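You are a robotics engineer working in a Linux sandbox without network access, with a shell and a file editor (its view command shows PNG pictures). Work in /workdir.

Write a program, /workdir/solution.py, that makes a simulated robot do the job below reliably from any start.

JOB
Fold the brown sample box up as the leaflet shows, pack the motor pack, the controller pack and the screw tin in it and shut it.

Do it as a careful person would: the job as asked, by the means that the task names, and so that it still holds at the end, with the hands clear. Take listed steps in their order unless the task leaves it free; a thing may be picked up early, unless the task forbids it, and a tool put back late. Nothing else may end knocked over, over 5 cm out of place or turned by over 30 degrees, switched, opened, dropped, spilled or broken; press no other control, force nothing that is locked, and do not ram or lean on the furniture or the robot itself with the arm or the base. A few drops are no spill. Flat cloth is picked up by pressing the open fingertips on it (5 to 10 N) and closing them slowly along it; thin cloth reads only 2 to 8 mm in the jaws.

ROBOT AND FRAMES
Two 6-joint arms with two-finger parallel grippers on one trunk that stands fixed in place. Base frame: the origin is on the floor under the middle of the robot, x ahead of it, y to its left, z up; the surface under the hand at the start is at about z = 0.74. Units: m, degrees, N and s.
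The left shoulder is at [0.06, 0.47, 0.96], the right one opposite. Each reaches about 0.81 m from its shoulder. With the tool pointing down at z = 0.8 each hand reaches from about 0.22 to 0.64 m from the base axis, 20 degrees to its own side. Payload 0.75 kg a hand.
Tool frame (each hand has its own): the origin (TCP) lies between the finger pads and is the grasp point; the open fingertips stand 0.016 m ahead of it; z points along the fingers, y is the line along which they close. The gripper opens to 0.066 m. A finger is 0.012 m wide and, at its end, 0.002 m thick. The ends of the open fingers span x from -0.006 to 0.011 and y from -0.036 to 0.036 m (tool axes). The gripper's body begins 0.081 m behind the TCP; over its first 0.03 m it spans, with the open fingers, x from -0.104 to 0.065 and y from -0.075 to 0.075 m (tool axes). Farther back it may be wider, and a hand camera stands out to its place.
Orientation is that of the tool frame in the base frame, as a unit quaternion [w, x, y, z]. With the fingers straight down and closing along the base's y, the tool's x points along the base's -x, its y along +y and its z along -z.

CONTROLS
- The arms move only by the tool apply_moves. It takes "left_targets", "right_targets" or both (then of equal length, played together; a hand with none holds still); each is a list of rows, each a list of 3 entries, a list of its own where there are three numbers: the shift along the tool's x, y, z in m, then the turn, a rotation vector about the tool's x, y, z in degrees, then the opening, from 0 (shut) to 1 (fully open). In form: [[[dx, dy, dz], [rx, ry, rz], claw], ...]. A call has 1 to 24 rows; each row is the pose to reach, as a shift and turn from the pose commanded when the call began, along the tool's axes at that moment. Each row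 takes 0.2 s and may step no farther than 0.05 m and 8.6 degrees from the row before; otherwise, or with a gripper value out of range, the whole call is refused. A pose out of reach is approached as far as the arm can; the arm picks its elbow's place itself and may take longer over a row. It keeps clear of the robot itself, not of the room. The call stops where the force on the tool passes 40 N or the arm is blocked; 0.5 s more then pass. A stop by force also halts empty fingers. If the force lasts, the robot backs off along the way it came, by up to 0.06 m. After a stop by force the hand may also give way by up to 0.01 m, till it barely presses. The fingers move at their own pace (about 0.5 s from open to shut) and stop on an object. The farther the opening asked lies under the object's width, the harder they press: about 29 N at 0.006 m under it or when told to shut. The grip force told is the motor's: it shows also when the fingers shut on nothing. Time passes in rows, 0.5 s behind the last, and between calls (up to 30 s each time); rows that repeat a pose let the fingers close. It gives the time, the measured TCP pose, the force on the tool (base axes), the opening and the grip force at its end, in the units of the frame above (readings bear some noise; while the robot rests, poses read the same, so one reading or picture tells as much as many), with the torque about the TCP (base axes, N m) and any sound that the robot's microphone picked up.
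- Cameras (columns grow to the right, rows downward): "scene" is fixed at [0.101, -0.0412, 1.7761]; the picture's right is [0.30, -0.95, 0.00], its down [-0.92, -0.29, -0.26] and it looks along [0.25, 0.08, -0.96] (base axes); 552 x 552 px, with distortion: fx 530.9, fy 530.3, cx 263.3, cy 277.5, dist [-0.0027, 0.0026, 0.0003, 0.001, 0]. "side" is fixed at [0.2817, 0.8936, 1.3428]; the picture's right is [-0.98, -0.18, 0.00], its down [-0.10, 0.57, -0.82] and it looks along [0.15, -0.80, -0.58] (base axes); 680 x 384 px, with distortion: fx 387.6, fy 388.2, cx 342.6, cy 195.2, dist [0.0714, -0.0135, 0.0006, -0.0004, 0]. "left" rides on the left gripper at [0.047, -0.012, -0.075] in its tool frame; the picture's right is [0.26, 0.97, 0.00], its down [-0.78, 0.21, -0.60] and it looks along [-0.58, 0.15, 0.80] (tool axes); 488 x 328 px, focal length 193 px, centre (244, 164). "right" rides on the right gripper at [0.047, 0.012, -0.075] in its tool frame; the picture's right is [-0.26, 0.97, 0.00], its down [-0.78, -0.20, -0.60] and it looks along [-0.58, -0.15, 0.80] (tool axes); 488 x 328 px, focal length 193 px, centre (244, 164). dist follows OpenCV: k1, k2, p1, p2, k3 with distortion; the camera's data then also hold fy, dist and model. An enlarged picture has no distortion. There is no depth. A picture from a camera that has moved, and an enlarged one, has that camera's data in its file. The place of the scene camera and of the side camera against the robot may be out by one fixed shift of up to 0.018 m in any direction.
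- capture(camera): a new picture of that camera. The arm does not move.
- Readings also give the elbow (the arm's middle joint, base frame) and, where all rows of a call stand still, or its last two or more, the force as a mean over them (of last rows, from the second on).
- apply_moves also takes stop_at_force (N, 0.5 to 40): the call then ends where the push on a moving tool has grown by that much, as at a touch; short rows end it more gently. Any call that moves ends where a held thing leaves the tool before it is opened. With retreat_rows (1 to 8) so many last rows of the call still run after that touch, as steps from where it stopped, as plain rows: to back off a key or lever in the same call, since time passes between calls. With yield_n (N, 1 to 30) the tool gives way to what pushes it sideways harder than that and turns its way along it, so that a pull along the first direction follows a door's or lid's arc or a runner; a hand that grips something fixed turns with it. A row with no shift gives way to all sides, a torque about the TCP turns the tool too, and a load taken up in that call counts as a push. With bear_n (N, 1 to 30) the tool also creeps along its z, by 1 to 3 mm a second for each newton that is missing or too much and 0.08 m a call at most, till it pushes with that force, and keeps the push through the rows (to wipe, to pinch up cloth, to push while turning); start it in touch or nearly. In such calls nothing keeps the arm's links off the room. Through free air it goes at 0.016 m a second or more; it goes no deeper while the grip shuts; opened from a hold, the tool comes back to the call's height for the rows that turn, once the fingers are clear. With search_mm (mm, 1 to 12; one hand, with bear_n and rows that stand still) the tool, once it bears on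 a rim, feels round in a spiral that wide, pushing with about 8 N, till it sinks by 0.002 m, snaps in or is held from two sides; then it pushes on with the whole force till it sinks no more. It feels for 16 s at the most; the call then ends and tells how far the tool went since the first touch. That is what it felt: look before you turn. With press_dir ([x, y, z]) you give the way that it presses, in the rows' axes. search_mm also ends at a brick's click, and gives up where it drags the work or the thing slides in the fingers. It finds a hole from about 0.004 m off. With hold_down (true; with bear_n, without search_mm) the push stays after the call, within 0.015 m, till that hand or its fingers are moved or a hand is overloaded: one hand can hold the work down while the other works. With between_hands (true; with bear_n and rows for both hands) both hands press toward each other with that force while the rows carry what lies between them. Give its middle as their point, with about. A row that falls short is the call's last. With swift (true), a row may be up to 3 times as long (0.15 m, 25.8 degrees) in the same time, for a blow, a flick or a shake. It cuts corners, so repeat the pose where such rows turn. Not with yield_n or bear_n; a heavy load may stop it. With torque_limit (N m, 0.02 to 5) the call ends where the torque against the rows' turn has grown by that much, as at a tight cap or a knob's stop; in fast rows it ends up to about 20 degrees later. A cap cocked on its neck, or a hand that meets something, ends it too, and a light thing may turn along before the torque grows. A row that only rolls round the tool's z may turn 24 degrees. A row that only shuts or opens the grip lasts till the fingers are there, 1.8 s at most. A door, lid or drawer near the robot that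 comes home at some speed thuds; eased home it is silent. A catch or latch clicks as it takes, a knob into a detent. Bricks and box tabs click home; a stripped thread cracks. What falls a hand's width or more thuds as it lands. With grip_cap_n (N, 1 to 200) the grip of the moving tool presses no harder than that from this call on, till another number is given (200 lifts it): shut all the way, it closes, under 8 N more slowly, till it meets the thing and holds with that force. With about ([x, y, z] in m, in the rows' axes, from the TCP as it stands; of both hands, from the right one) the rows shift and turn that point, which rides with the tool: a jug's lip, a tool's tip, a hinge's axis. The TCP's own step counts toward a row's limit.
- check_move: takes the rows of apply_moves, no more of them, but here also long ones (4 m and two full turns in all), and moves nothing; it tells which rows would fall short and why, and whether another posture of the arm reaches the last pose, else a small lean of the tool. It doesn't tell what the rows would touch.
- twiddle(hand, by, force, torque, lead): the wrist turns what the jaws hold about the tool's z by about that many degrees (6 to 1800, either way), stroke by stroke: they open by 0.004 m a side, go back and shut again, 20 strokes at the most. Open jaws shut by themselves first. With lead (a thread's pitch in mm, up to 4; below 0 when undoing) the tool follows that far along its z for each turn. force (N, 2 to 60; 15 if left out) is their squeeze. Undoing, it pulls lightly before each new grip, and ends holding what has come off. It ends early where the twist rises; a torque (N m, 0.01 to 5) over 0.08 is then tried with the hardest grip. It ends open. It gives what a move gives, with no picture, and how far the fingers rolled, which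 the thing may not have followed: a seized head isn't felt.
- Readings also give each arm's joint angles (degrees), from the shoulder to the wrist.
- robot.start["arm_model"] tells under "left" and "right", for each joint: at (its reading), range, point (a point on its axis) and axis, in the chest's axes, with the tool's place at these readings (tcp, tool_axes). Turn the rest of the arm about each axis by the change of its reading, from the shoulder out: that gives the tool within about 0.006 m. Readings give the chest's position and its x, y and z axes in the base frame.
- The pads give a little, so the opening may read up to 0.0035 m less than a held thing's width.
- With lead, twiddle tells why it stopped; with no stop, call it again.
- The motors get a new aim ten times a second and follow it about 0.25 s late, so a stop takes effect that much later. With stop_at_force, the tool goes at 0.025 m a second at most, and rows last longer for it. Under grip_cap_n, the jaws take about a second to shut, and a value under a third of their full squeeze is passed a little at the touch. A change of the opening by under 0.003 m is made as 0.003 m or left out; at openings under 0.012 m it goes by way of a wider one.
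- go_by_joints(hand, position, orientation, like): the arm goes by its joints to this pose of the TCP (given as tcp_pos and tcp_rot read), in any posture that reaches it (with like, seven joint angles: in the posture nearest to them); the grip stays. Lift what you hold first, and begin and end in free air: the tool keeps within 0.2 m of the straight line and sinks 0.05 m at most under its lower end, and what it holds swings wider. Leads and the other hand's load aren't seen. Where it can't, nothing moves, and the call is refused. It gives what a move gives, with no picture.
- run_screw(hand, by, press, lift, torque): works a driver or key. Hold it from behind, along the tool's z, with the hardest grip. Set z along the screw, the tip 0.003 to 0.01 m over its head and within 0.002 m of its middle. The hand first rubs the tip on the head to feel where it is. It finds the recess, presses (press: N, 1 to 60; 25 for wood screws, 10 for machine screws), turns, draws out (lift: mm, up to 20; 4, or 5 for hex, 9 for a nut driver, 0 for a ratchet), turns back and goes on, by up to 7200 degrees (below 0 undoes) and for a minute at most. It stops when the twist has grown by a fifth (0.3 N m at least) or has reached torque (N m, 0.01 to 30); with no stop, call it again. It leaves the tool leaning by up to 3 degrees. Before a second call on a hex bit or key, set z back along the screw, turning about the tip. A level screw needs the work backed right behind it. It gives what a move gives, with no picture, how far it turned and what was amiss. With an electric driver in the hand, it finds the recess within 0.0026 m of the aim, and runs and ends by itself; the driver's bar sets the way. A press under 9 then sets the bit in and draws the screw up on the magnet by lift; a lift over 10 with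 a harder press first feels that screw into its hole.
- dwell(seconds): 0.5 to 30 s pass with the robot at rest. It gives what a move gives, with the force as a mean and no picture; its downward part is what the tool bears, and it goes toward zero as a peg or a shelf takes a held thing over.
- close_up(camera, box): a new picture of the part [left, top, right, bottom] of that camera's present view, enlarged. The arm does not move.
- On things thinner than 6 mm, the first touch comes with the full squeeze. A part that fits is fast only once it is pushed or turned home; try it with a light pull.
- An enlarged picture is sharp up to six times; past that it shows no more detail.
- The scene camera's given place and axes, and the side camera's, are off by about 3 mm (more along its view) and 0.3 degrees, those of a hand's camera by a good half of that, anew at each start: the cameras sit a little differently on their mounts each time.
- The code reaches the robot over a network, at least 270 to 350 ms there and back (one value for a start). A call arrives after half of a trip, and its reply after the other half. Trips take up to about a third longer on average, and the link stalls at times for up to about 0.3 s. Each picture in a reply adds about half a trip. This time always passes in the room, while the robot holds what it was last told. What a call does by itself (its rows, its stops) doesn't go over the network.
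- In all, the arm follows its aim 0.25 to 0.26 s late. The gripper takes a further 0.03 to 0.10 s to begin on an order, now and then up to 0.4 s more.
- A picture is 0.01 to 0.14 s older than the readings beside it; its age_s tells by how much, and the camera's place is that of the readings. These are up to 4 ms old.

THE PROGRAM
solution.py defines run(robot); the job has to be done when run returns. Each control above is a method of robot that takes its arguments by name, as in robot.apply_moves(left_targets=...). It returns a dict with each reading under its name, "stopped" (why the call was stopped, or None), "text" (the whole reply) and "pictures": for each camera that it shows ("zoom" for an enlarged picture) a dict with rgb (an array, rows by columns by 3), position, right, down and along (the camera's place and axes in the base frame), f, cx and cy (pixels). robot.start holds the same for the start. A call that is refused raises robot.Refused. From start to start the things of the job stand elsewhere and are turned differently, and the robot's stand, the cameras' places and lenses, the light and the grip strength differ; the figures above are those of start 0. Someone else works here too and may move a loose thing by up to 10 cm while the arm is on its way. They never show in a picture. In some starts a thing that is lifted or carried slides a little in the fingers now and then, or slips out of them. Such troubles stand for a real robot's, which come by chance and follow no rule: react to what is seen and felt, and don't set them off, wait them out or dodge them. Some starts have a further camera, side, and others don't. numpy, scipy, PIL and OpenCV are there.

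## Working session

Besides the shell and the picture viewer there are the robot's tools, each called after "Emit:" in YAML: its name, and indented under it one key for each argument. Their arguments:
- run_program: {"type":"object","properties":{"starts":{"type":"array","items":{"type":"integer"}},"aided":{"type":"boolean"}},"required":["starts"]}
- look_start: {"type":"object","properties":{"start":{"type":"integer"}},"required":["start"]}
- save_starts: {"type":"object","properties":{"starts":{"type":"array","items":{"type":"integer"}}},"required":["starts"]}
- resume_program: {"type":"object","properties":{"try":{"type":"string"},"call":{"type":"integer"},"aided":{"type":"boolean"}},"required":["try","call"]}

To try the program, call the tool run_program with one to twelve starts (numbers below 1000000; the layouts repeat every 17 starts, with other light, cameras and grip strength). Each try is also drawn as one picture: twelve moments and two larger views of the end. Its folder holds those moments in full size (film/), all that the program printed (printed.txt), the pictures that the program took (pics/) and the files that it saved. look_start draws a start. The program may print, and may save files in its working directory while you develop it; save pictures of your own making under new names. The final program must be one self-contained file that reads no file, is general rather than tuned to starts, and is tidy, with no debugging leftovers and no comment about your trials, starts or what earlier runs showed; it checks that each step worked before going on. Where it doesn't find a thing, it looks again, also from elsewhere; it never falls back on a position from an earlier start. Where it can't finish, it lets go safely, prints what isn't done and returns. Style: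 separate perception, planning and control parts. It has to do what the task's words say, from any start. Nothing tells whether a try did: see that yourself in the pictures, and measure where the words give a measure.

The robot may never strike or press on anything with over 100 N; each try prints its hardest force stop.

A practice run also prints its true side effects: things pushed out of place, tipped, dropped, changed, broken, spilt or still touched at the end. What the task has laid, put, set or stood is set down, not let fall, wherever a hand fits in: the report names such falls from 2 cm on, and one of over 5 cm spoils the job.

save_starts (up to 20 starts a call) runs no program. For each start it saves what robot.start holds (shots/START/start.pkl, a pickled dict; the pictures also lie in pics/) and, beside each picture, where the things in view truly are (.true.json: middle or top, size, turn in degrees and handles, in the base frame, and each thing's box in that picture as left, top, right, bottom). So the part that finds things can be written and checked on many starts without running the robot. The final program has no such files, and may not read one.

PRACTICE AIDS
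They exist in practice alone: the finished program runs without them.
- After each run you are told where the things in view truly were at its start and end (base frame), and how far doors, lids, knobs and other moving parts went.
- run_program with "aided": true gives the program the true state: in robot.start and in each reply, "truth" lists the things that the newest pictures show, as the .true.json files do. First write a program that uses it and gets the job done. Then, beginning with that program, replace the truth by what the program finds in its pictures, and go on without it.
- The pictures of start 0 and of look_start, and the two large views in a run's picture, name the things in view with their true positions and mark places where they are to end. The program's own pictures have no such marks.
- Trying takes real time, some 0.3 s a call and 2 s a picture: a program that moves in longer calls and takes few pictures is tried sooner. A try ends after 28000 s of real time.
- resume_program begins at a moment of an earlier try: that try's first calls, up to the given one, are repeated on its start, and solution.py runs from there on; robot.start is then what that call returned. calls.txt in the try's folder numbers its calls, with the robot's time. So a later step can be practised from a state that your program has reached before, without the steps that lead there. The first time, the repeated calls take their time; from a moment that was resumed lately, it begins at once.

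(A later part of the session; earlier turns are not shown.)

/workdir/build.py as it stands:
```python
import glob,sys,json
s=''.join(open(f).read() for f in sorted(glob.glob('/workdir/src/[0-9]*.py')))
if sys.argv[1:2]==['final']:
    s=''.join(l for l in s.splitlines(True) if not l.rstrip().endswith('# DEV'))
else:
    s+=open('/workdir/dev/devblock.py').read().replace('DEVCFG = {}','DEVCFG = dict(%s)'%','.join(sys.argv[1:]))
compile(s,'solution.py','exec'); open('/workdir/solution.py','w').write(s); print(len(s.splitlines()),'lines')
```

```bash
cd /workdir; cat src/6_job.py; cat dev/devblock.py
```

```text
# =============================================================================
# The job
# =============================================================================


class Job:
    """Does the stages in the leaflet's order, and checks each before the next."""

    ATTEMPTS = 4

    def __init__(self, robot):
        self.rig = Rig(robot)
        self.eyes = Eyes(self.rig)
        self.stages = plan_stages()
        self.done = 0
        self.box = self.room = self.box_planner = self.item_planner = None
        self.angles = dict.fromkeys(PANELS, 0.0)
        self.items, self.packed = {}, []

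    def run(self):
        if self.room is None:
            self.survey()
        works = [lambda stage: self.fold_side(stage)] * 2 + [self.fold_ears] * 2 + [
            self.roll_front_wall, self.tuck_ears, self.fold_wing, self.fold_wing, self.fold_flap, self.pack, self.shut]
        while self.done < len(self.stages):
            dev_checkpoint(self)  # DEV
            stage = self.stages[self.done]
            for attempt in range(1, self.ATTEMPTS + 1):
                try:
                    self.make_room()
                    works[self.done](stage)
                    break
                except Trouble as trouble:
                    print(f"{stage.name}, attempt {attempt}: {trouble}")
                    self.clear_hands()
                    if attempt == self.ATTEMPTS:
                        raise
                    self.look()
            self.done += 1
        self.clear_hands()

    # ------------------------------------------------------------- looking

    def survey(self):
        """Finds everything, and calibrates the cameras and arms on the flat blank."""
        for hand in HANDS:
            self.rig.jump(hand, PARKS[hand])
        for _ in range(3):
            scene = self.eyes.scene()
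            score, self.box = search_box(scene, Place(0.4, 0.15, 0), {}, 0.35, 66)
            leaflet = find_leaflet(scene)
            if score > 0.4 and leaflet:
                break
        else:
            raise Trouble("the blank and the leaflet are not both in sight")
        linkages = {hand: arm.linkage for hand, arm in self.rig.arms.items()}
        self.room = Room(linkages, TableTop([scene]), leaflet)
        views = self.calibrate()
        scene = self.eyes.scene()
        self.room = Room(linkages, TableTop([scene] + views), find_leaflet(scene) or leaflet)
        self.box_planner, self.item_planner = BoxPlanner(self.room, self.stages), ItemPlanner(self.room)
        self.look()
        self.find_items(list(ITEMS))

    def calibrate(self):
        """Returns the hands' pictures, which also show how far the table extends."""
        misalignments = {hand: arm.misalignment for hand, arm in self.rig.arms.items()}
        for shift in (0, 0.03):
            before, views = self.eyes.close_up(box_corners(self.box, {})), []
            for hand in HANDS:
                for view in calibration_views(hand, self.box, shift):
                    if self.room.of_path(Path(hand, view=[view]), [(0, 0, 0)])[0] > 0:
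                        self.travel(hand, placed(Place(0, 0, 0), [view])[0])
                        views.append((hand, self.rig.read_joints(hand), self.eyes.take(hand)))
                self.park(hand)
            after = self.eyes.close_up(box_corners(self.box, {}))
            places = [fit_box([(picture, 1e-6, 1e-6)], search_box(picture, self.box, {}, 0.12, 30)[1], {}).place
                      for picture in (before, after)]
            self.box = places[1]
            if places[0].distance(places[1]) > 0.003:
                continue
            box, scene_error, used = calibrate([after], views, misalignments, self.box)
            if min(used[hand] for hand in HANDS) >= 4:
                self.box, self.eyes.scene_error = box, scene_error
                for hand in HANDS:
                    self.eyes.whites[hand] = np.median([view[2].white for view in views if view[0] == hand], 0)
                return [picture.moved(misalignments[hand].camera_error(joints, picture.position))
                        for hand, joints, picture in views]
        raise Trouble("the hands' cameras do not see the blank well enough")

    def look(self, hand=None, creases=(), **expected):
        """Measures the box's place and the named creases again."""
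        self.angles.update(expected.get("angles", {}))
        views = [(self.eyes.close_up(box_corners(self.box, self.angles)), 0.0002, 0.0002)]
        if hand:
            views.append((self.eyes.from_hand(hand), 0.003, 0.012))
        dev_angles(self)  # DEV
        fit = fit_box(views, self.box, self.angles, reaches=(0.02, 0.012, 0.006, 0.003, 0.002))
        if fit.matched < max(40, 0.6 * fit.expected):
            scene = self.eyes.scene()
            place = search_box(scene, self.box, self.angles, 0.14, 36)[1]
            views[0] = (self.eyes.close_up(box_corners(place, self.angles)), 0.0002, 0.0002)
            fit = fit_box(views, place, self.angles)
            if fit.matched < max(40, 0.5 * fit.expected):
                dev_looked(self, views, fit, creases)  # DEV
                raise Trouble("the box is not to be seen as it should be")
        dev_looked(self, views, fit, creases)  # DEV
        self.box = fit.place

    def find_items(self, names):
        """Searches for things with the scene camera, and then from above with a hand's."""
        def pictures():
            yield self.eyes.scene()
            yield self.eyes.close_up(vec((0.2, -0.36, TABLE), (0.66, 0.14, TABLE), (0.2, 0.14, TABLE), (0.66, -0.36, TABLE)))
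            for x, y in ((0.3, -0.1), (0.42, -0.28), (0.48, -0.06)):
                self.travel("right", way((x, y, TABLE + 0.2), DOWN, FULL))
                yield self.eyes.from_hand("right")

        missing = list(names)
        for picture in pictures():
            covers = [self.room.leaflet.corners()] + [item_points(name, place) for name, place in self.items.items()
                                                      if name not in missing]
            for hidden in (BoxModel(self.box, self.angles).panel_corners(), []):
                for name, (score, place) in search_items(picture, missing, self.room.table, covers + hidden).items():
                    if score > 0.58:
                        self.items[name] = place
                        covers.append(item_points(name, place))
                        missing.remove(name)
                if not missing:
                    dev_items(self)  # DEV
                    return
        raise Trouble(f"the {' and the '.join(missing)} cannot be found")

    def check_items(self):
        """Makes sure that the things still lie where they were seen last."""
        self.park("right")
        scene, moved = self.eyes.scene(), []
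        for name, place in self.items.items():
            if name not in self.packed and scene.shows(item_points(name, place), 10).all():
                score, self.items[name] = fit_item(scene, name, place, span=0.005, turn=8)
                if score < 0.55:
                    moved.append(name)
        if moved:
            self.park("left")
            self.find_items(moved)

    # -------------------------------------------------------------- moving

    def obstacles(self, but=None, height=0.007):
        points = np.vstack([box_points(self.box, self.angles, 0.008), [(0, 0, 9)]]
                           + [item_points(name, place) for name, place in self.items.items() if name != but])
        return cKDTree(points[points[:, 2] > TABLE + height])

    def travel(self, hand, goal):
        loose = self.obstacles()
        other = cKDTree(gripper_points(*self.rig.arms[HANDS[hand == "left"]].aim()[:3]))

        def clearance(points):
            gaps = np.minimum(loose.query(points)[0] - 0.005, other.query(points)[0] - 0.02)
            return np.minimum(self.room.clearance(points), gaps / MM)

        self.rig.travel(hand, goal, clearance)

    def park(self, hand):
        if np.linalg.norm(self.rig.arms[hand].aim().position - PARKS[hand].position) > 0.05:
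            self.travel(hand, PARKS[hand])

    def clear_hands(self):
        for step, hand in product((self.rig.withdraw, self.park), HANDS[::-1]):
            try:
                step(hand)
            except Trouble as trouble:
                print(f"the {hand} hand is not clear: {trouble}")

    def follow(self, path, *legs, **options):
        ways = [w for leg in legs for w in path.legs[leg]]
        return self.rig.move({path.hand: placed(self.box, ways)}, **options)

    def approach(self, paths, held=False):
        """Brings a hand to the start of its work. A box that is not held may have been moved meanwhile."""
        for _ in range(3):
            path, before = self.room.choose(paths, [self.box]), self.box
            hover = placed(self.box, path.legs["hover"])
            self.travel(path.hand, hover[0])
            if not held:
                self.look(path.hand)
            if before.distance(self.box) < 0.015:
                if len(hover) > 1 or before.distance(self.box) > 0.002:
                    self.follow(path, "hover")
                return path
        raise Trouble("the box keeps moving")

    def pinch(self, path, cap):
        """Closes on a wall from above."""
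        self.follow(path, "grip", hold=1, cap=NO_CAP)
        self.follow(path, "shut", cap=cap)
        if not 0.0008 < self.rig.opening(path.hand) < 0.014:
            raise Trouble("the fingers have missed the card")

    def make_room(self):
        """Puts the things out of the way, and the box where the hands can do this stage."""
        for _ in range(3):
            goal, path = self.box_planner.next_place(self.done, self.box)
            if self.done == 0 or path:
                self.clear_things()
            if path is None:
                return
            self.move_box(path, goal)

    def move_box(self, path, goal):
        self.park(HANDS[path.hand == "left"])
        self.approach([path])
        if "shut" in path.legs:
            self.pinch(path, 14)
            steps = passage(self.box, goal)
        else:
            self.follow(path, "grip", "hold", step=0.004, hold=1)
            steps = passage(self.box, goal._replace(yaw=self.box.yaw))
        if self.room.of_path(path, steps).min() < -5:
            raise Trouble("the box is out of reach")
        self.rig.move({path.hand: [placed(step, path.legs["hold"])[0] for step in steps]},
                      step=0.012, turn_step=3, hold=1)
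        self.box = steps[-1]
        self.follow(path, "leave", step=0.025 if "shut" in path.legs else 0.01)
        self.look(path.hand)

    # ---------------------------------------------------------- the things

    def clear_things(self):
        last = len(self.stages) - 1
        if len(self.packed) == len(ITEMS):
            return
        if self.done:
            self.check_items()
        area = self.box_planner.needed_area(self.done, self.box, last)
        tree = cKDTree(area)
        for _ in range(12):
            blocking = [name for name, place in self.items.items() if name not in self.packed
                        and tree.query(place.to_base(item_rim(name)[0])[:, :2])[0].min() < 0.01]
            if not blocking:
                return
            blocking.sort(key=lambda name: self.items[name].y)
            self.shift_one(blocking, area)
        raise Trouble("the things cannot be got out of the way")

    def shift_one(self, names, area):
        """Moves the first of the things that can be grasped, else slides one."""
        box_area = box_points(self.box, self.angles, 0.008)[:, :2]
        for name, grasping in product(names, (True,)):
            others = [place for other, place in self.items.items() if other != name]
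            transfer = self.item_planner.aside(name, self.items[name], area, others, box_area, self.obstacles(name))
            if transfer and transfer.steps[0].distance(transfer.steps[-1], 0) > 0.015:
                return self.carry(name, transfer, 0)
        for name in names:
            taken = np.vstack([box_area] + [item_points(other, place)[:, :2]
                                            for other, place in self.items.items() if other != name])
            transfer = self.item_planner.nudge(name, self.items[name], taken, self.obstacles(name))
            if transfer:
                return self.slide(name, transfer)
        raise Trouble(f"no hand can get at the {names[0]}")

    def reach_for(self, name, transfer):
        """Hovers over a thing and looks. Returns the steps, fitted to where it lies, or None if it is gone."""
        path, steps = transfer
        self.park(HANDS[path.hand == "left"])
        self.travel(path.hand, placed(steps[0], path.legs["hover"])[0])
        known = self.items[name]
        score, seen = fit_item(self.eyes.from_hand(path.hand), name, known, turn=15)
        dev_note("reach", name, score, np.subtract(seen, known))  # DEV
        if score < 0.45:
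            self.refind(name, path.hand)
            return None
        change = np.subtract(seen, known)
        return [Place(*(step + share * change)) for step, share in zip(steps, np.linspace(1, 0, len(steps)))]

    def refind(self, name, hand):
        self.rig.withdraw(hand)
        self.park(hand)
        self.find_items([name])

    def slide(self, name, transfer):
        path, steps = transfer.path, self.reach_for(name, transfer)
        if steps:
            self.rig.move({path.hand: placed(steps[0], path.legs["grip"] + path.legs["hold"])}, step=0.006, hold=1)
            self.rig.move({path.hand: [placed(step, path.legs["hold"])[0] for step in steps]}, step=0.01, hold=1)
            self.rig.move({path.hand: placed(steps[-1], path.legs["leave"])}, step=0.01)
            self.refind(name, path.hand)

    def carry(self, name, transfer, floor):
        """Takes a thing, carries it as low as what lies between allows, and sets it down."""
        path, steps = transfer.path, self.reach_for(name, transfer)
        if not steps:
            return False
        hand, grasp, width = path.hand, path.legs["grip"][0], ITEMS[name].width

        def at(step, height, **changes):
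            return placed(step, [raised(grasp, height, **changes)])[0]

        self.rig.move({hand: [at(steps[0], 0.03), at(steps[0], 0)]}, step=0.012)
        self.rig.move({hand: [at(steps[0], 0, claw=0)]}, hold=4, cap=14)
        gap = self.rig.opening(hand)
        points = self.obstacles(name, 0).data
        near = [np.linalg.norm(points[:, :2] - step[:2], axis=1) < 0.075 for step in steps]
        heights = [points[close, 2].max(initial=TABLE) - TABLE + 0.012 for close in near]
        held = (abs(gap - width) < 0.007
                and self.rig.move({hand: [at(step, height, claw=0) for step, height in zip(steps, heights)]}, step=0.02)
                and self.rig.opening(hand) > gap - 0.005)
        if held:
            down = at(steps[-1], floor, claw=0)._replace(push=vec(0, 0, -3))
            held = self.rig.move({hand: [at(steps[-1], floor + 0.01, claw=0), down]}, step=0.008, hold=1)
        dev_note("carried", name, gap, held, self.rig.opening(hand))  # DEV
        if not held:
            self.refind(name, hand)
            return False
        self.rig.move({hand: [down._replace(claw=min(FULL, gap + 0.013))]}, hold=2)
        self.rig.move({hand: [at(steps[-1], 0.07, claw=min(FULL, gap + 0.013))]}, step=0.015)
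        expected = steps[-1]._replace(yaw=self.items[name].yaw + steps[-1].yaw - transfer.steps[0].yaw)
        score, self.items[name] = fit_item(self.eyes.from_hand(hand), name, expected, floor, turn=15)
        dev_note("laid", name, score, np.subtract(self.items[name], expected))  # DEV
        if score < 0.4:
            self.refind(name, hand)
        return True

    def lies_packed(self, name):
        """Whether a thing lies in the box, clear of where the wings and the flap go."""
        x, y, _ = self.box.to_own(self.items[name].to_base(item_rim(name)[0])).T
        return np.abs(x).max() < 0.082 and -0.06 < y.min() and y.max() < 0.069

    def pack(self, _stage):
        self.park("left")
        self.look()
        self.check_items()
        for name in ITEMS:
            for _ in range(7):
                if self.lies_packed(name):
                    break
                transfer = self.item_planner.into_box(name, self.items[name], self.box, self.obstacles(name))
                if transfer:
                    self.carry(name, transfer, CARD)
                else:
                    self.shift_one([name], box_points(self.box, self.angles)[:, :2])
            else:
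                raise Trouble(f"the {name} is not in the box")
        self.packed = list(ITEMS)
        self.items = {}

    # ------------------------------------------------------------- folding

    def fold_up(self, paths, enough, goal):
        """Raises a flat panel, stroke by stroke, until it rests at `enough` or more."""
        name = paths[0].name
        self.park(HANDS[paths[0].hand == "left"])
        folder, before = None, None
        for _ in range(7):
            if self.angles[name] >= enough:
                return folder
            if folder is None or self.rig.arms[folder.hand].in_doubt:
                folder = Folder(self, self.room.choose(paths, [self.box]))
                before = self.box
                folder.hover(self.angles[name])
                self.look(folder.hand)
                if before.distance(self.box) > 0.012:
                    folder = None
                    continue
            angle = folder.lift() if self.angles[name] < 6 else folder.turn(self.angles[name], goal)
            self.look(folder.hand, [name], angles={name: angle or 0})
        raise Trouble(f"the {name} does not stay up")

    def fold_side(self, stage):
        self.fold_up(stage.paths["fold"], 66, 137)

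    def fold_wing(self, stage):
        name = stage.name
        folder = self.fold_up(stage.paths["fold"], 70, 170)
        for _ in range(3):
            if self.angles[name] >= 87:
                return
            if folder is None or self.rig.arms[folder.hand].in_doubt:
                folder = Folder(self, self.room.choose(stage.paths["fold"], [self.box]))
                folder.hover(self.angles[name])
                self.look(folder.hand)
            self.look(folder.hand, [name], angles={name: folder.flatten()})
        if self.angles[name] < 85:
            raise Trouble(f"the {name} does not stay upright")

    def fold_flap(self, stage):
        self.fold_up(stage.paths["fold"], 33, 105)

    def work_on_ears(self, stage, leg, result, enough, **options):
        """One hand holds the box down while the other does each ear that needs it."""
        ears = [name for name in stage.paths if name != "hold"]
        self.park(stage.paths[ears[0]][0].hand) if self.rig.arms[stage.paths[ears[0]][0].hand].in_doubt else None
        holder = self.approach(stage.paths["hold"])
        self.follow(holder, "hold", step=0.005)
        for name in ears:
            for _ in range(2):
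                if self.angles[name] < enough:
                    path = self.approach(stage.paths[name])
                    self.follow(path, leg, cap=NO_CAP, **options)
                    self.follow(path, "leave", **options)
                    self.look(path.hand, [name], angles={name: result})
        self.follow(holder, "leave", step=0.012)
        if min(self.angles[name] for name in ears) < enough:
            raise Trouble("an ear does not stay in")

    def fold_ears(self, stage):
        self.work_on_ears(stage, "turn", 75, 60, turn_step=6.6)

    def tuck_ears(self, stage):
        self.work_on_ears(stage, "sweep", 88, 83, step=0.012)

    def roll_front_wall(self, stage):
        """Raises the front wall, rolls the inner wall in and seats its tabs."""
        if self.angles["front wall"] < 60:
            self.fold_up(stage.paths["fold"], 7, 0)
            self.rig.withdraw("right")
            holder = self.approach(stage.paths["hold"])
            self.pinch(holder, 25)
            self.follow(holder, "hold")
            roll = self.approach(stage.paths["roll"])
            for leg in ("lift", "over", "down", "round"):
                self.follow(roll, leg, step=0.006, turn_step=4)
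                if np.linalg.norm(self.rig.lag("right")) > 0.016:
                    raise Trouble("the finger is caught on the front wall")
            self.follow(roll, "pinch", step=0.004, turn_step=3, hold=3)
            self.follow(roll, "leave")
            self.follow(holder, "leave")
            self.park("left")
            self.look("right", ["front wall"], angles=stage.angles)
        self.rig.heard = ""
        for paths in (stage.paths["far tab"], seat_paths(-1), stage.paths["far tab"]):
            seat = self.approach(paths)
            self.follow(seat, "grip", step=0.01, cap=NO_CAP)
            self.follow(seat, "shut", hold=4)
            for cap in (15, 10, 7, 5, 3):
                self.follow(seat, "press", hold=4, cap=cap)
            self.follow(seat, "leave")
            if self.rig.heard.count("click") >= 2:
                return
        raise Trouble("the tabs have not clicked into their slots")

    # ------------------------------------------------------------- the lid

    def raise_lid(self, stage):
        holder = self.approach(stage.paths["hold"])
        self.pinch(holder, 18)
        self.follow(holder, "hold")
        lifter = self.approach(raise_paths(self.angles["flap"]))
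        self.pinch(lifter, 14)
        self.follow(lifter, "swing", "leave", step=0.015, turn_step=5)
        self.follow(holder, "leave")
        self.angles.update({"back wall": 18, "lid": 19})
        self.park("left")
        self.look("right", ["back wall", "lid", "flap"])
        if self.angles["back wall"] + self.angles["lid"] < 22:
            raise Trouble("the lid has not come up")

    def shut(self, stage):
        if self.angles["back wall"] + self.angles["lid"] < 22:
            self.raise_lid(stage)
        guide = self.approach(flap_push_paths(self.angles["flap"]))
        self.follow(guide, "stop", step=0.008)
        pusher = self.approach(lid_push_paths(self.angles["back wall"], self.angles["lid"]), held=True)

        def both(left, right):
            legs = {"left": pusher.legs.get(left), "right": guide.legs.get(right) if isinstance(right, str) else right}
            self.rig.move({hand: placed(self.box, ways) for hand, ways in legs.items() if ways}, step=0.008, turn_step=4)

        def backing(*forces):
            return [guide.legs["stop"][0]._replace(push=vec(0, force, 0)) for force in forces]

        both("up", None)
        both("wall", backing(*np.linspace(0, 3, 16)))
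        both("wings", backing(4))
        both("slack", backing(0))
        both(None, "over")
        self.look("right", ["lid"], angles={"back wall": 90, "lid": 69})
        if self.angles["lid"] < 58:
            raise Trouble("the lid has not come over")
        for leg in ("meet", "bend", "enter", "lower"):
            both(leg, leg)
        both(None, "top")
        both("home", "home")
        both("leave", None)
        both(None, "leave")
        self.angles.update(stage.angles)
        self.park("left")
        self.look("right", ["lid", "flap"])
        if self.angles["lid"] < 86:
            raise Trouble("the lid is not down")


def run(robot):
    job = Job(robot)
    job = dev_start(job, robot)  # DEV
    try:
        job.run()
    except Trouble as trouble:
        if job.room is not None:
            job.clear_hands()
        print(f"Stopped: {trouble}. Not done: {', '.join(stage.name for stage in job.stages[job.done:])}.")
    else:
        print("The box is folded, packed and shut.")
    dev_end(job)  # DEV

# ---- development block (stripped from the final program)
import pickle as _pk, time as _tm, traceback as _tb, sys as _sys
DEVCFG = {}
D = dict(n=0, truth={}, pics=0, looks=[], t0=_tm.time(), job=None)
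TRUE_NAMES = {n: n.replace("far", "right").replace("near", "left").replace(" wing", " lid wing").replace("flap", "lid flap") for n in PANELS}
_log = open("log.txt", "w")
np.set_printoptions(precision=4, suppress=True, linewidth=220)
_print = print
def print(*a):
    dev_note(*a)
    if not str(a[0]).startswith(("calib", "items")): _print(*[str(x)[:150] for x in a])
def dev_note(*a):
    _print(D["n"], *[round(float(x), 4) if isinstance(x, (float, np.floating)) else x for x in a], file=_log, flush=True)
def dev_take(reply):
    for t in reply.get("truth") or []:
        D["truth"][t["name"].replace("brown sample box", "").strip() or "box"] = dict(t, n=D["n"])
def dev_call(rig, name, reply):
    D["n"] += 1; dev_take(reply)
    if name in ("capture", "close_up"): D["pics"] += 1
def dev_true():
    return {n: D["truth"][t]["now"] for n, t in TRUE_NAMES.items() if t in D["truth"] and "now" in D["truth"][t]}
def dev_short(a, ref=None):
    nm = lambda k: {"lid": "lid", "flap": "flap", "far wing": "fw_", "near wing": "nw_"}.get(k) or "".join(w[0] for w in k.split()).upper()
    return " ".join(f"{nm(k)}={v:.0f}" for k, v in a.items() if (abs(v) > .9 if ref is None else abs(v - ref.get(k, 0)) > 1.5))
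def dev_moved(rig, parts, stopped):
    f = _sys._getframe(2); names = []
    while f and len(names) < 2:
        if f.f_code.co_name not in ("move", "follow", "both"): names.append(f.f_code.co_name)
        elif f.f_code.co_name == "follow": names.append("+".join(f.f_locals["legs"]))
        elif f.f_code.co_name == "both": names.append(str(f.f_locals["left"]))
        f = f.f_back
    a = dev_true(); b = D["truth"].get("box", {})
    s = " | ".join(f"{h[0]} lag {(rig.lag(h) * 1000).round().astype(int)} F {np.round(rig.readings[h + '_wrist_force']).astype(int)} op {rig.opening(h) * 1000:.1f}/{rig.readings[h + '_grasp_force']:.0f}" for h in parts)
    heard = [l for l in rig.readings["text"].splitlines() if "heard" in l]
    dev_note("/".join(names[::-1]), s, dev_short(a, D.get("shown", {})), *heard, *(["STOP " + stopped] if stopped else []))
    D["shown"] = {k: (v if abs(v - D.get("shown", {}).get(k, 0)) > 1.5 else D.get("shown", {}).get(k, 0)) for k, v in a.items()}
def dev_angles(job):
    D["prior"] = (tuple(job.box), dict(job.angles))
    if DEVCFG.get("true_angles"): job.angles.update(dev_true())
def dev_looked(job, views, fit, creases):
    b = D["truth"].get("box"); e = ""
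    if b: e = f"vs true {((np.array(fit.place[:2]) - b['centre'][:2]) * 1000).round(1)} {fit.place.yaw - b['yaw']:.1f} tilt {b.get('tilt')}"
    dev_note("LOOK", np.round(fit.place, 3), e, f"{fit.matched}/{fit.expected}", "hand", (fit.errors[1:] * 1000).round(1).ravel(), [(c, round(job.angles[c]), dev_true().get(c)) for c in creases])
    D["looks"].append(dict(n=D["n"], pics=D["pics"], stage=job.done, cams=[(v[0].position, v[0].axes, v[0].white, v[0].focal, v[0].centre) for v in views], prior=D["prior"], creases=list(creases), true=dev_true(), box=b, place=tuple(fit.place),
                           hands={h: tuple(job.rig.arms[h].aim()[:3]) for h in HANDS}, joints={h: job.rig.read_joints(h) for h in HANDS}, items={k: tuple(v) for k, v in job.items.items()}))
    _pk.dump(D["looks"], open("looks.pkl", "wb"))
def dev_items(job):
    dev_note("ITEMS", [(n[:3], np.round(p, 3), ((np.array(p[:2]) - D["truth"][n]["centre"][:2]) * 1000).round() if n in D["truth"] else None) for n, p in job.items.items()])
class _P(_pk.Pickler):
    def reducer_override(self, o):
        if isinstance(o, type) and globals().get(o.__name__) is o and o.__name__ not in ("cKDTree", "Rotation"): return eval, (f"__import__('builtins')._DEVG['{o.__name__}']",)
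        return NotImplemented
def dev_checkpoint(job):
    dev_note("STAGE", job.stages[job.done].name, "clock", job.rig.readings["clock"], "real", round(_tm.time() - D["t0"]), "cpu", round(_tm.process_time()))
    keep = dict(arms=job.rig.arms, err=job.eyes.scene_error, whites=job.eyes.whites, scene=job.eyes.scene_data, readings={k: v for k, v in job.rig.readings.items() if k != "pictures"}, table=job.room.table, leaflet=job.room.leaflet,
                own={k: v for k, v in vars(job).items() if k not in ("rig", "eyes", "stages", "room", "box_planner", "item_planner")}, truth=D["truth"], n=D["n"])
    _P(open(f"check{job.done}.pkl", "wb")).dump(keep)
    if job.done >= DEVCFG.get("until", 99): raise Trouble("dev stop")
def dev_start(job, robot):
    import builtins; builtins._DEVG = globals()
    dev_take(robot.start)
    if "resume" in DEVCFG:
        k = _pk.load(open("/workdir/runs/%s/check%d.pkl" % tuple(DEVCFG["resume"]), "rb"))
        job.rig.arms, job.eyes.scene_error, job.eyes.whites, job.eyes.scene_data = k["arms"], k["err"], k["whites"], k["scene"]
        job.rig.readings = k["readings"]; vars(job).update(k["own"]); D["truth"] = k["truth"]; D["n"] = k["n"]
        for a in job.rig.arms.values(): a.in_doubt = True
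        job.room = Room({h: a.linkage for h, a in job.rig.arms.items()}, k["table"], k["leaflet"])
        job.box_planner, job.item_planner = BoxPlanner(job.room, job.stages), ItemPlanner(job.room)
    return job
def dev_end(job):
    print("END", job.done, dev_short(dev_true()), f"clock {job.rig.readings['clock']:.0f} real {_tm.time() - D['t0']:.0f} cpu {_tm.process_time():.0f}")
_run = run
def run(robot):
    if "resume" in DEVCFG:
        robot.start = dict(_pk.load(open("/workdir/shots/0/start.pkl", "rb")), **{k: v for k, v in robot.start.items() if k != "pictures"})
    try: _run(robot)
    except Exception:
        dev_note(_tb.format_exc()); _print(_tb.format_exc()[-400:])
```

```bash
cd /workdir; python3 build.py true_angles=1 until=2; cat dev/load.py dev/mont.py; ls runs | tail -3
```

```text
2485 lines
import glob,json,pickle,numpy as np,sys,types
from PIL import Image
np.set_printoptions(precision=4,suppress=True,linewidth=200)
def src(upto=9,dev=False):
    m=types.ModuleType('S'); sys.modules['S']=m
    for f in sorted(glob.glob('/workdir/src/[0-9]*.py')):
        if int(f.split('/')[-1][0])<=upto: exec(compile(open(f).read(),f,'exec'),m.__dict__)
    return m
def pic(f):
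    c=json.load(open(f[:-4]+'.json')); c={k:(np.array(v) if isinstance(v,list) else v) for k,v in c.items()}
    c['rgb']=np.array(Image.open(f).convert('RGB')); return c
def truth(i):
    T={}
    for f in glob.glob(f'/workdir/shots/{i}/pics/*.true.json'):
        for t in json.load(open(f))['things']: T[t['name']]=t
    return T
def sheet(ims,cols,out='/workdir/v/m.png',w=None):
    import cv2
    ims=[np.dstack([i]*3) if i.ndim==2 else i for i in ims]
    if w: ims=[cv2.resize(i,(w,int(i.shape[0]*w/i.shape[1])),interpolation=cv2.INTER_AREA if w<i.shape[1] else cv2.INTER_CUBIC) for i in ims]
    h=max(i.shape[0] for i in ims); W=max(i.shape[1] for i in ims); o=np.zeros((h*-(-len(ims)//cols),W*cols,3),np.uint8)
    for k,i in enumerate(ims): o[k//cols*h:k//cols*h+i.shape[0],k%cols*W:k%cols*W+i.shape[1]]=np.clip(i,0,255)
    Image.fromarray(o).save(out)
import sys,glob
from PIL import Image, ImageDraw
def mont(fs,out,cols=4,w=480):
    ims=[Image.open(f).convert('RGB') for f in fs]
    ims=[im.resize((w,int(im.height*w/im.width)),Image.LANCZOS) for im in ims]
    rows=[ims[i:i+cols] for i in range(0,len(ims),cols)]
    H=sum(max(i.height for i in r) for r in rows)
    W=Image.new('RGB',(w*min(cols,len(ims)),H)); y=0;k=0
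    for r in rows:
        for j,im in enumerate(r):
            W.paste(im,(j*w,y)); ImageDraw.Draw(W).text((j*w+3,y+3),fs[k].split('/')[-1][:-4],fill=(255,0,0)); k+=1
        y+=max(i.height for i in r)
    W.save(out)
if __name__=='__main__':
    run=sys.argv[1]
    d=sorted(glob.glob('/workdir/runs/*'))[-1] if run=='-' else glob.glob(f'/workdir/runs/{run}*')[0]
    sel=sys.argv[2] if len(sys.argv)>2 else ':'
    fs=[f for f in sorted(glob.glob(d+'/pics/*.png')) if not f.split('/')[-1].startswith('000')]
    if ':' in sel: fs=eval('fs[%s]'%sel)
    else: fs=[fs[int(i)] for i in sel.split(',')]
    print(d,len(fs))
    mont(fs,'/workdir/v/m.png',int(sys.argv[3]) if len(sys.argv)>3 else 4,int(sys.argv[4]) if len(sys.argv)>4 else 400)
055_start5
055_start6
055_start8
```

Emit:
run_program:
  starts: [3]
  aided: true

```text
start 3: the program ran to its end; ended at 273 s after 126 calls; force stops 0; side effects: none; picture: runs/056_start3/film.png
truly, at the start (base frame, m): brown sample box middle [0.449, 0.189, 0.741], turned 6.0 degrees; motor pack middle [0.276, -0.166, 0.751], turned -103.0 degrees; brown sample box inside top [0.449, 0.191, 0.743], turned 6.0 degrees; controller pack middle [0.523, -0.097, 0.75], turned 30.0 degrees; screw tin middle [0.368, -0.153, 0.75], turned -34.0 degrees; brown sample box left side middle [0.333, 0.177, 0.741], turned to 0.0 degrees (shut 90.0, open 0.0); brown sample box left front ear middle [0.344, 0.075, 0.741], turned to -0.0 degrees (shut 90.0, open 0.0); brown sample box front wall middle [0.459, 0.089, 0.741], turned to -0.0 degrees (shut 90.0, open 0.0); brown sample box left back ear middle [0.323, 0.277, 0.741], turned to 0.0 degrees (shut 90.0, open 0.0); brown sample box wall top middle [0.462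, 0.061, 0.741], turned to -0.0 degrees (shut 90.0, open 0.0); brown sample box inner wall middle [0.465, 0.034, 0.741], turned to -0.0 degrees (shut 90.0, open 0.0); brown sample box back wall middle [0.438, 0.29, 0.741], turned to -0.0 degrees (shut 90.0, open 0.0); brown sample box left lid wing middle [0.323, 0.378, 0.741], turned to 0.0 degrees (shut 90.0, open 0.0); brown sample box right side middle [0.564, 0.202, 0.741], turned to 0.0 degrees (shut 90.0, open 0.0); brown sample box right front ear middle [0.575, 0.1, 0.741], turned to -0.0 degrees (shut 90.0, open 0.0); brown sample box lid middle [0.428, 0.386, 0.741], turned to 0.0 degrees (shut 90.0, open 0.0)
truly, at the end (base frame, m): brown sample box middle [0.435, 0.19, 0.742], turned 6.0 degrees; motor pack middle [0.291, -0.298, 0.751], turned -102.0 degrees; brown sample box inside top [0.434, 0.192, 0.743], turned 6.0 degrees; controller pack middle [0.56, -0.221, 0.75], turned 29.0 degrees; screw tin middle [0.471, -0.286, 0.75], turned -35.0 degrees; brown sample box lid flap middle [0.402, 0.477, 0.741], turned to 0.0 degrees (shut 90.0, open 0.0); brown sample box left lid wing middle [0.307, 0.377, 0.742], turned to 0.0 degrees (shut 90.0, open 0.0); brown sample box lid middle [0.412, 0.386, 0.742], turned to 0.0 degrees (shut 90.0, open 0.0); brown sample box left back ear middle [0.325, 0.279, 0.765], turned to -2.4 degrees (shut 90.0, open 0.0); brown sample box right lid wing middle [0.517, 0.401, 0.742], turned to 0.0 degrees (shut 90.0, open 0.0)
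truly, parts that move: brown sample box left side turns from 90 (shut) to 0 (open) degrees: 0 at the start, 0 to 141.5 on the way, 75.6 at the end; brown sample box left front ear turns from 90 (shut) to 0 (open) degrees: -0 at the start, -13.5 to -0 on the way, -2.5 at the end; brown sample box front wall turns from 90 (shut) to 0 (open) degrees: -0 at the start, -0 to 0.1 on the way, 0 at the end; brown sample box left back ear turns from 90 (shut) to 0 (open) degrees: 0 at the start, -13.5 to 0.1 on the way, -2.4 at the end; brown sample box wall top turns from 90 (shut) to 0 (open) degrees: -0 at the start, -0 to -0 on the way, -0 at the end; brown sample box inner wall turns from 90 (shut) to 0 (open) degrees: -0 at the start, -0 to -0 on the way, -0 at the end; brown sample box back wall turns from 90 (shut) to 0 (open) degrees: -0 at the start, -0 to -0 on the way, -0 at the end; brown sample box left lid wing turns from 90 (shut) to 0 (open) degrees: 0 at the start, 0 to 0 on the way, 0 at the end
Stopped: dev stop. Not done: back ears, front ears, front wall, ears tucked, near wing, far wing, flap, packing, lid.
END 2 FS=75 NS=76 NFE=-2 NBE=-2 clock 273 real 402 cpu 10
```

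```bash
cd /workdir; cut -c1-200 runs/056_start3/log.txt | awk '!/travel/' | head -120
```

```text
33 calib 0 {None: 1, 'left': 6, 'right': 5} [0.3 0.3 0.6 0.3 0.5 0.2 0.3 0.7 0.6 0.7 0.3 1.3]
33 calib 1 {None: 1, 'left': 6, 'right': 6} [0.3 0.4 0.6 0.3 0.3 0.2 0.3 0.5 0.4 0.5 0.6 0.3 0.3]
33 calib 2 {None: 1, 'left': 6, 'right': 6} [0.3 0.4 0.6 0.3 0.3 0.2 0.3 0.5 0.4 0.5 0.6 0.3 0.2]
33 calib 3 {None: 1, 'left': 6, 'right': 6} [0.3 0.4 0.6 0.3 0.3 0.2 0.3 0.5 0.4 0.5 0.6 0.3 0.3]
35 LOOK [0.453 0.183 5.689] vs true [ 3.5 -5.5] -0.3 tilt 0 369/372 hand [] []
36 items [('mot', 0.77), ('mot', 0.48), ('mot', 0.71), ('mot', 0.35), ('con', 0.77), ('con', 0.54), ('con', 0.77), ('con', 0.51), ('scr', 0.84), ('scr', 0.41), ('scr', 0.47), ('scr', 0.34)]
36 ITEMS [('scr', array([ 0.37 , -0.157,  0.   ]), array([ 2., -4.])), ('mot', array([  0.279,  -0.17 , -12.5  ]), array([ 3., -4.])), ('con', array([ 0.525, -0.103, 29.   ]), array([ 2., -6.]))]
36 STAGE far side clock 75.8 real 93 cpu 8
39 reach motor pack 0.9102 [-0.0005 -0.0005 -1.    ]
40 shift_one/carry r lag [-1  0 -1] F [0 1 1] op 66.0/0 
41 shift_one/carry r lag [ 0  0 -1] F [2 1 6] op 50.8/12 
42 shift_one/carry r lag [-1 -2  0] F [ 3  3 -3] op 50.8/12 
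43 shift_one/carry r lag [-3 -3 -1] F [-1  0  4] op 50.8/12 
43 carried motor pack 0.0508 True 0.0508
44 shift_one/carry r lag [-4 -4 -2] F [-1  0  2] op 63.7/0 
45 shift_one/carry r lag [-1 -3 -1] F [ 0  0 -3] op 63.7/0 
46 laid motor pack 0.9222 [-0.003  -0.0025  0.    ]
49 reach screw tin 0.4974 [ 0.0015 -0.002   0.    ]
50 shift_one/carry r lag [ 2 -3  0] F [1 1 0] op 63.7/0 
51 shift_one/carry r lag [ 2 -5 -1] F [0 0 4] op 40.9/12 
52 shift_one/carry r lag [ 0 -7  0] F [-4 -2  1] op 40.9/12 
53 shift_one/carry r lag [-1 -7 -2] F [-2 -1  4] op 40.9/13 
53 carried screw tin 0.0409 True 0.0409
54 shift_one/carry r lag [ 0 -7 -3] F [-2 -1  2] op 54.1/0 
55 shift_one/carry r lag [ 2 -7 -1] F [ 0  0 -2] op 54.1/0 
56 laid screw tin 0.5208 [-0.0005 -0.0115  0.    ]
59 reach controller pack 0.8635 [0.0005 0.     1.    ]
60 shift_one/carry r lag [2 0 1] F [ 0 -1  2] op 65.8/0 
61 shift_one/carry r lag [2 0 0] F [ 2 -1  3] op 36.8/12 
62 shift_one/carry r lag [ 1  0 -1] F [ 6  2 -3] op 36.8/12 
63 shift_one/carry r lag [-2 -1 -1] F [-4 -2  7] op 36.8/13 
63 carried controller pack 0.0368 True 0.0368
64 shift_one/carry r lag [-3 -2 -5] F [-4 -1  5] op 49.7/0 
65 shift_one/carry r lag [ 0 -1  0] F [ 0  0 -2] op 49.9/0 
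66 laid controller pack 0.8593 [-0.0035 -0.002   0.    ]
71 LOOK [0.453 0.184 5.705] vs true [ 3.7 -5.5] -0.3 tilt 0 381/383 hand [ 0.2 -0.1 -0.5  1.4 -1.   3.3] []
72 lift/stand l lag [-2  0  0] F [-7  4  2] op 66.0/0 
73 lift/stand l lag [0 0 0] F [ 0 -1 29] op 66.0/0 
74 fold_up/lift l lag [0 0 1] F [ 6 -2 20] op 60.5/7 
75 fold_up/lift l lag [-4  2  0] F [ 9 -4 25] op 56.6/6 FS=35
76 fold_up/lift l lag [-4  2  0] F [ 7 -2 26] op 53.4/7 FS=56
77 lift/release l lag [-2  2  0] F [-7  3 16] op 66.0/1 FS=25
78 lift/release l lag [-1  2 -1] F [ 4 -1 -2] op 65.5/0 
80 LOOK [0.444 0.183 6.815] vs true [ 3.9 -6.1] -0.2 tilt 0 376/377 hand [ 0.2  0.  -0.2  1.9 -1.9  2.7] [('far side', 25, 25.0)]
81 turn/stand l lag [ 1 -2  1] F [ 7 -4 -2] op 65.5/0 
82 turn/stand l lag [ 0 -2  0] F [ 4 -1 31] op 65.3/0 
83 fold_up/turn l lag [-4  0 -1] F [ 2  1 28] op 45.3/6 FS=84
84 turn/release l lag [-2 -1  1] F [-5  2 14] op 66.0/1 FS=42
85 turn/release l lag [ 0 -1  0] F [ 0  0 -2] op 65.8/0 
87 LOOK [0.442 0.183 7.139] vs true [ 3.8 -5.6] 0.1 tilt 0 365/367 hand [ 0.3  0.   0.   2.5 -2.8  1.3] [('far side', 42, 41.8)]
88 turn/stand l lag [ 2 -2  1] F [ 6 -4 -3] op 65.8/0 
89 turn/stand l lag [ 0 -1  1] F [ 6 -2 29] op 65.3/0 
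90 fold_up/turn l lag [-4  0 -1] F [ 9 -4 18] op 43.5/0 FS=81
91 fold_up/turn l lag [-2  1 -1] F [ 7  0 24] op 13.3/5 FS=138 FFE=-8 FBE=-8
92 turn/release l lag [-2  0  0] F [-5  4 15] op 66.0/0 FS=75 FFE=-1 FBE=-1
93 turn/release l lag [-1  0  0] F [ 4 -3 -3] op 65.8/0 
95 LOOK [0.435 0.184 7.102] vs true [ 3.6 -5.6] 0.1 tilt 0 365/367 hand [ 0.7  0.3  0.6  2.6 -1.9 -0.4] [('far side', 75, 75.0)]
95 STAGE near side clock 199.4 real 281 cpu 9
100 LOOK [0.434 0.184 7.002] vs true [ 3.1 -5.6] 0.0 tilt 0 440/443 hand [-0.5 -1.4 -0.4  2.8  0.1 -0.8] []
101 lift/stand l lag [ 0  0 -2] F [ 0 -1  0] op 65.8/0 
102 lift/stand l lag [0 1 0] F [ 3 -3 34] op 66.0/1 
103 fold_up/lift l lag [0 1 0] F [-1  0 29] op 59.1/8 
104 fold_up/lift l lag [-3  0 -1] F [-10   5  30] op 51.5/8 NS=34
105 fold_up/lift l lag [-3  0 -1] F [-12   4  32] op 50.1/7 NS=50
106 lift/release l lag [-1  0  0] F [ 4 -3  6] op 66.0/0 NS=22
107 lift/release l lag [-2  3 -2] F [ 2 -1 -3] op 66.0/0 
109 LOOK [0.435 0.184 6.461] vs true [ 2.9 -5.6] -0.5 tilt 0 414/418 hand [-0.7 -1.1 -0.2  1.9 -0.3 -0.7] [('near side', 22, 22.2)]
110 turn/stand l lag [ 0  2 -2] F [-2  2  1] op 66.0/0 
111 turn/stand l lag [2 1 0] F [-3  2 32] op 65.5/0 
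112 fold_up/turn l lag [3 0 0] F [-4  2 25] op 47.4/4 NS=80
113 turn/release l lag [0 1 0] F [ 4 -4  5] op 66.0/0 NS=40
114 turn/release l lag [ 0  2 -1] F [ 2 -1 -3] op 66.0/0 
116 LOOK [0.435 0.184 6.399] vs true [ 3.7 -6. ] -0.6 tilt 0 411/414 hand [-0.8 -0.7  0.1  0.5 -0.9 -1.7] [('near side', 40, 39.6)]
117 turn/stand l lag [-1  0 -1] F [-3  2  1] op 66.0/0 
118 turn/stand l lag [ 1 -1  0] F [-1 -1 31] op 65.3/0 
119 fold_up/turn l lag [ 2 -1 -1] F [-4  1 25] op 41.9/0 NS=85
120 fold_up/turn l lag [-1 -1 -2] F [-5  2 25] op 9.7/17 NS=142 NFE=-14 NBE=-14
121 turn/release l lag [-1  0  0] F [ 4 -4  6] op 65.8/0 NS=76 NFE=-2 NBE=-2
122 turn/release l lag [1 1 0] F [ 1  0 -3] op 65.8/0 
124 LOOK [0.438 0.184 6.071] vs true [ 2.9 -5.9] 0.1 tilt 0 390/393 hand [-1.2 -0.5 -0.1  1.3 -1.4 -2.4] [('near side', 76, 75.6)]
124 STAGE back ears clock 264.6 real 395 cpu 10
125 clear_hands/withdraw l lag [ 0  2 -2] F [ 0  0 -3] op 65.8/0 
126 Stopped: dev stop. Not done: back ears, front ears, front wall, ears tucked, near wing, far wing, flap, packing, lid.
126 END 2 FS=75 NS=76 NFE=-2 NBE=-2 clock 273 real 402 cpu 10
```

```bash
cd /workdir; python3 build.py true_angles=1
```

```text
2485 lines
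```

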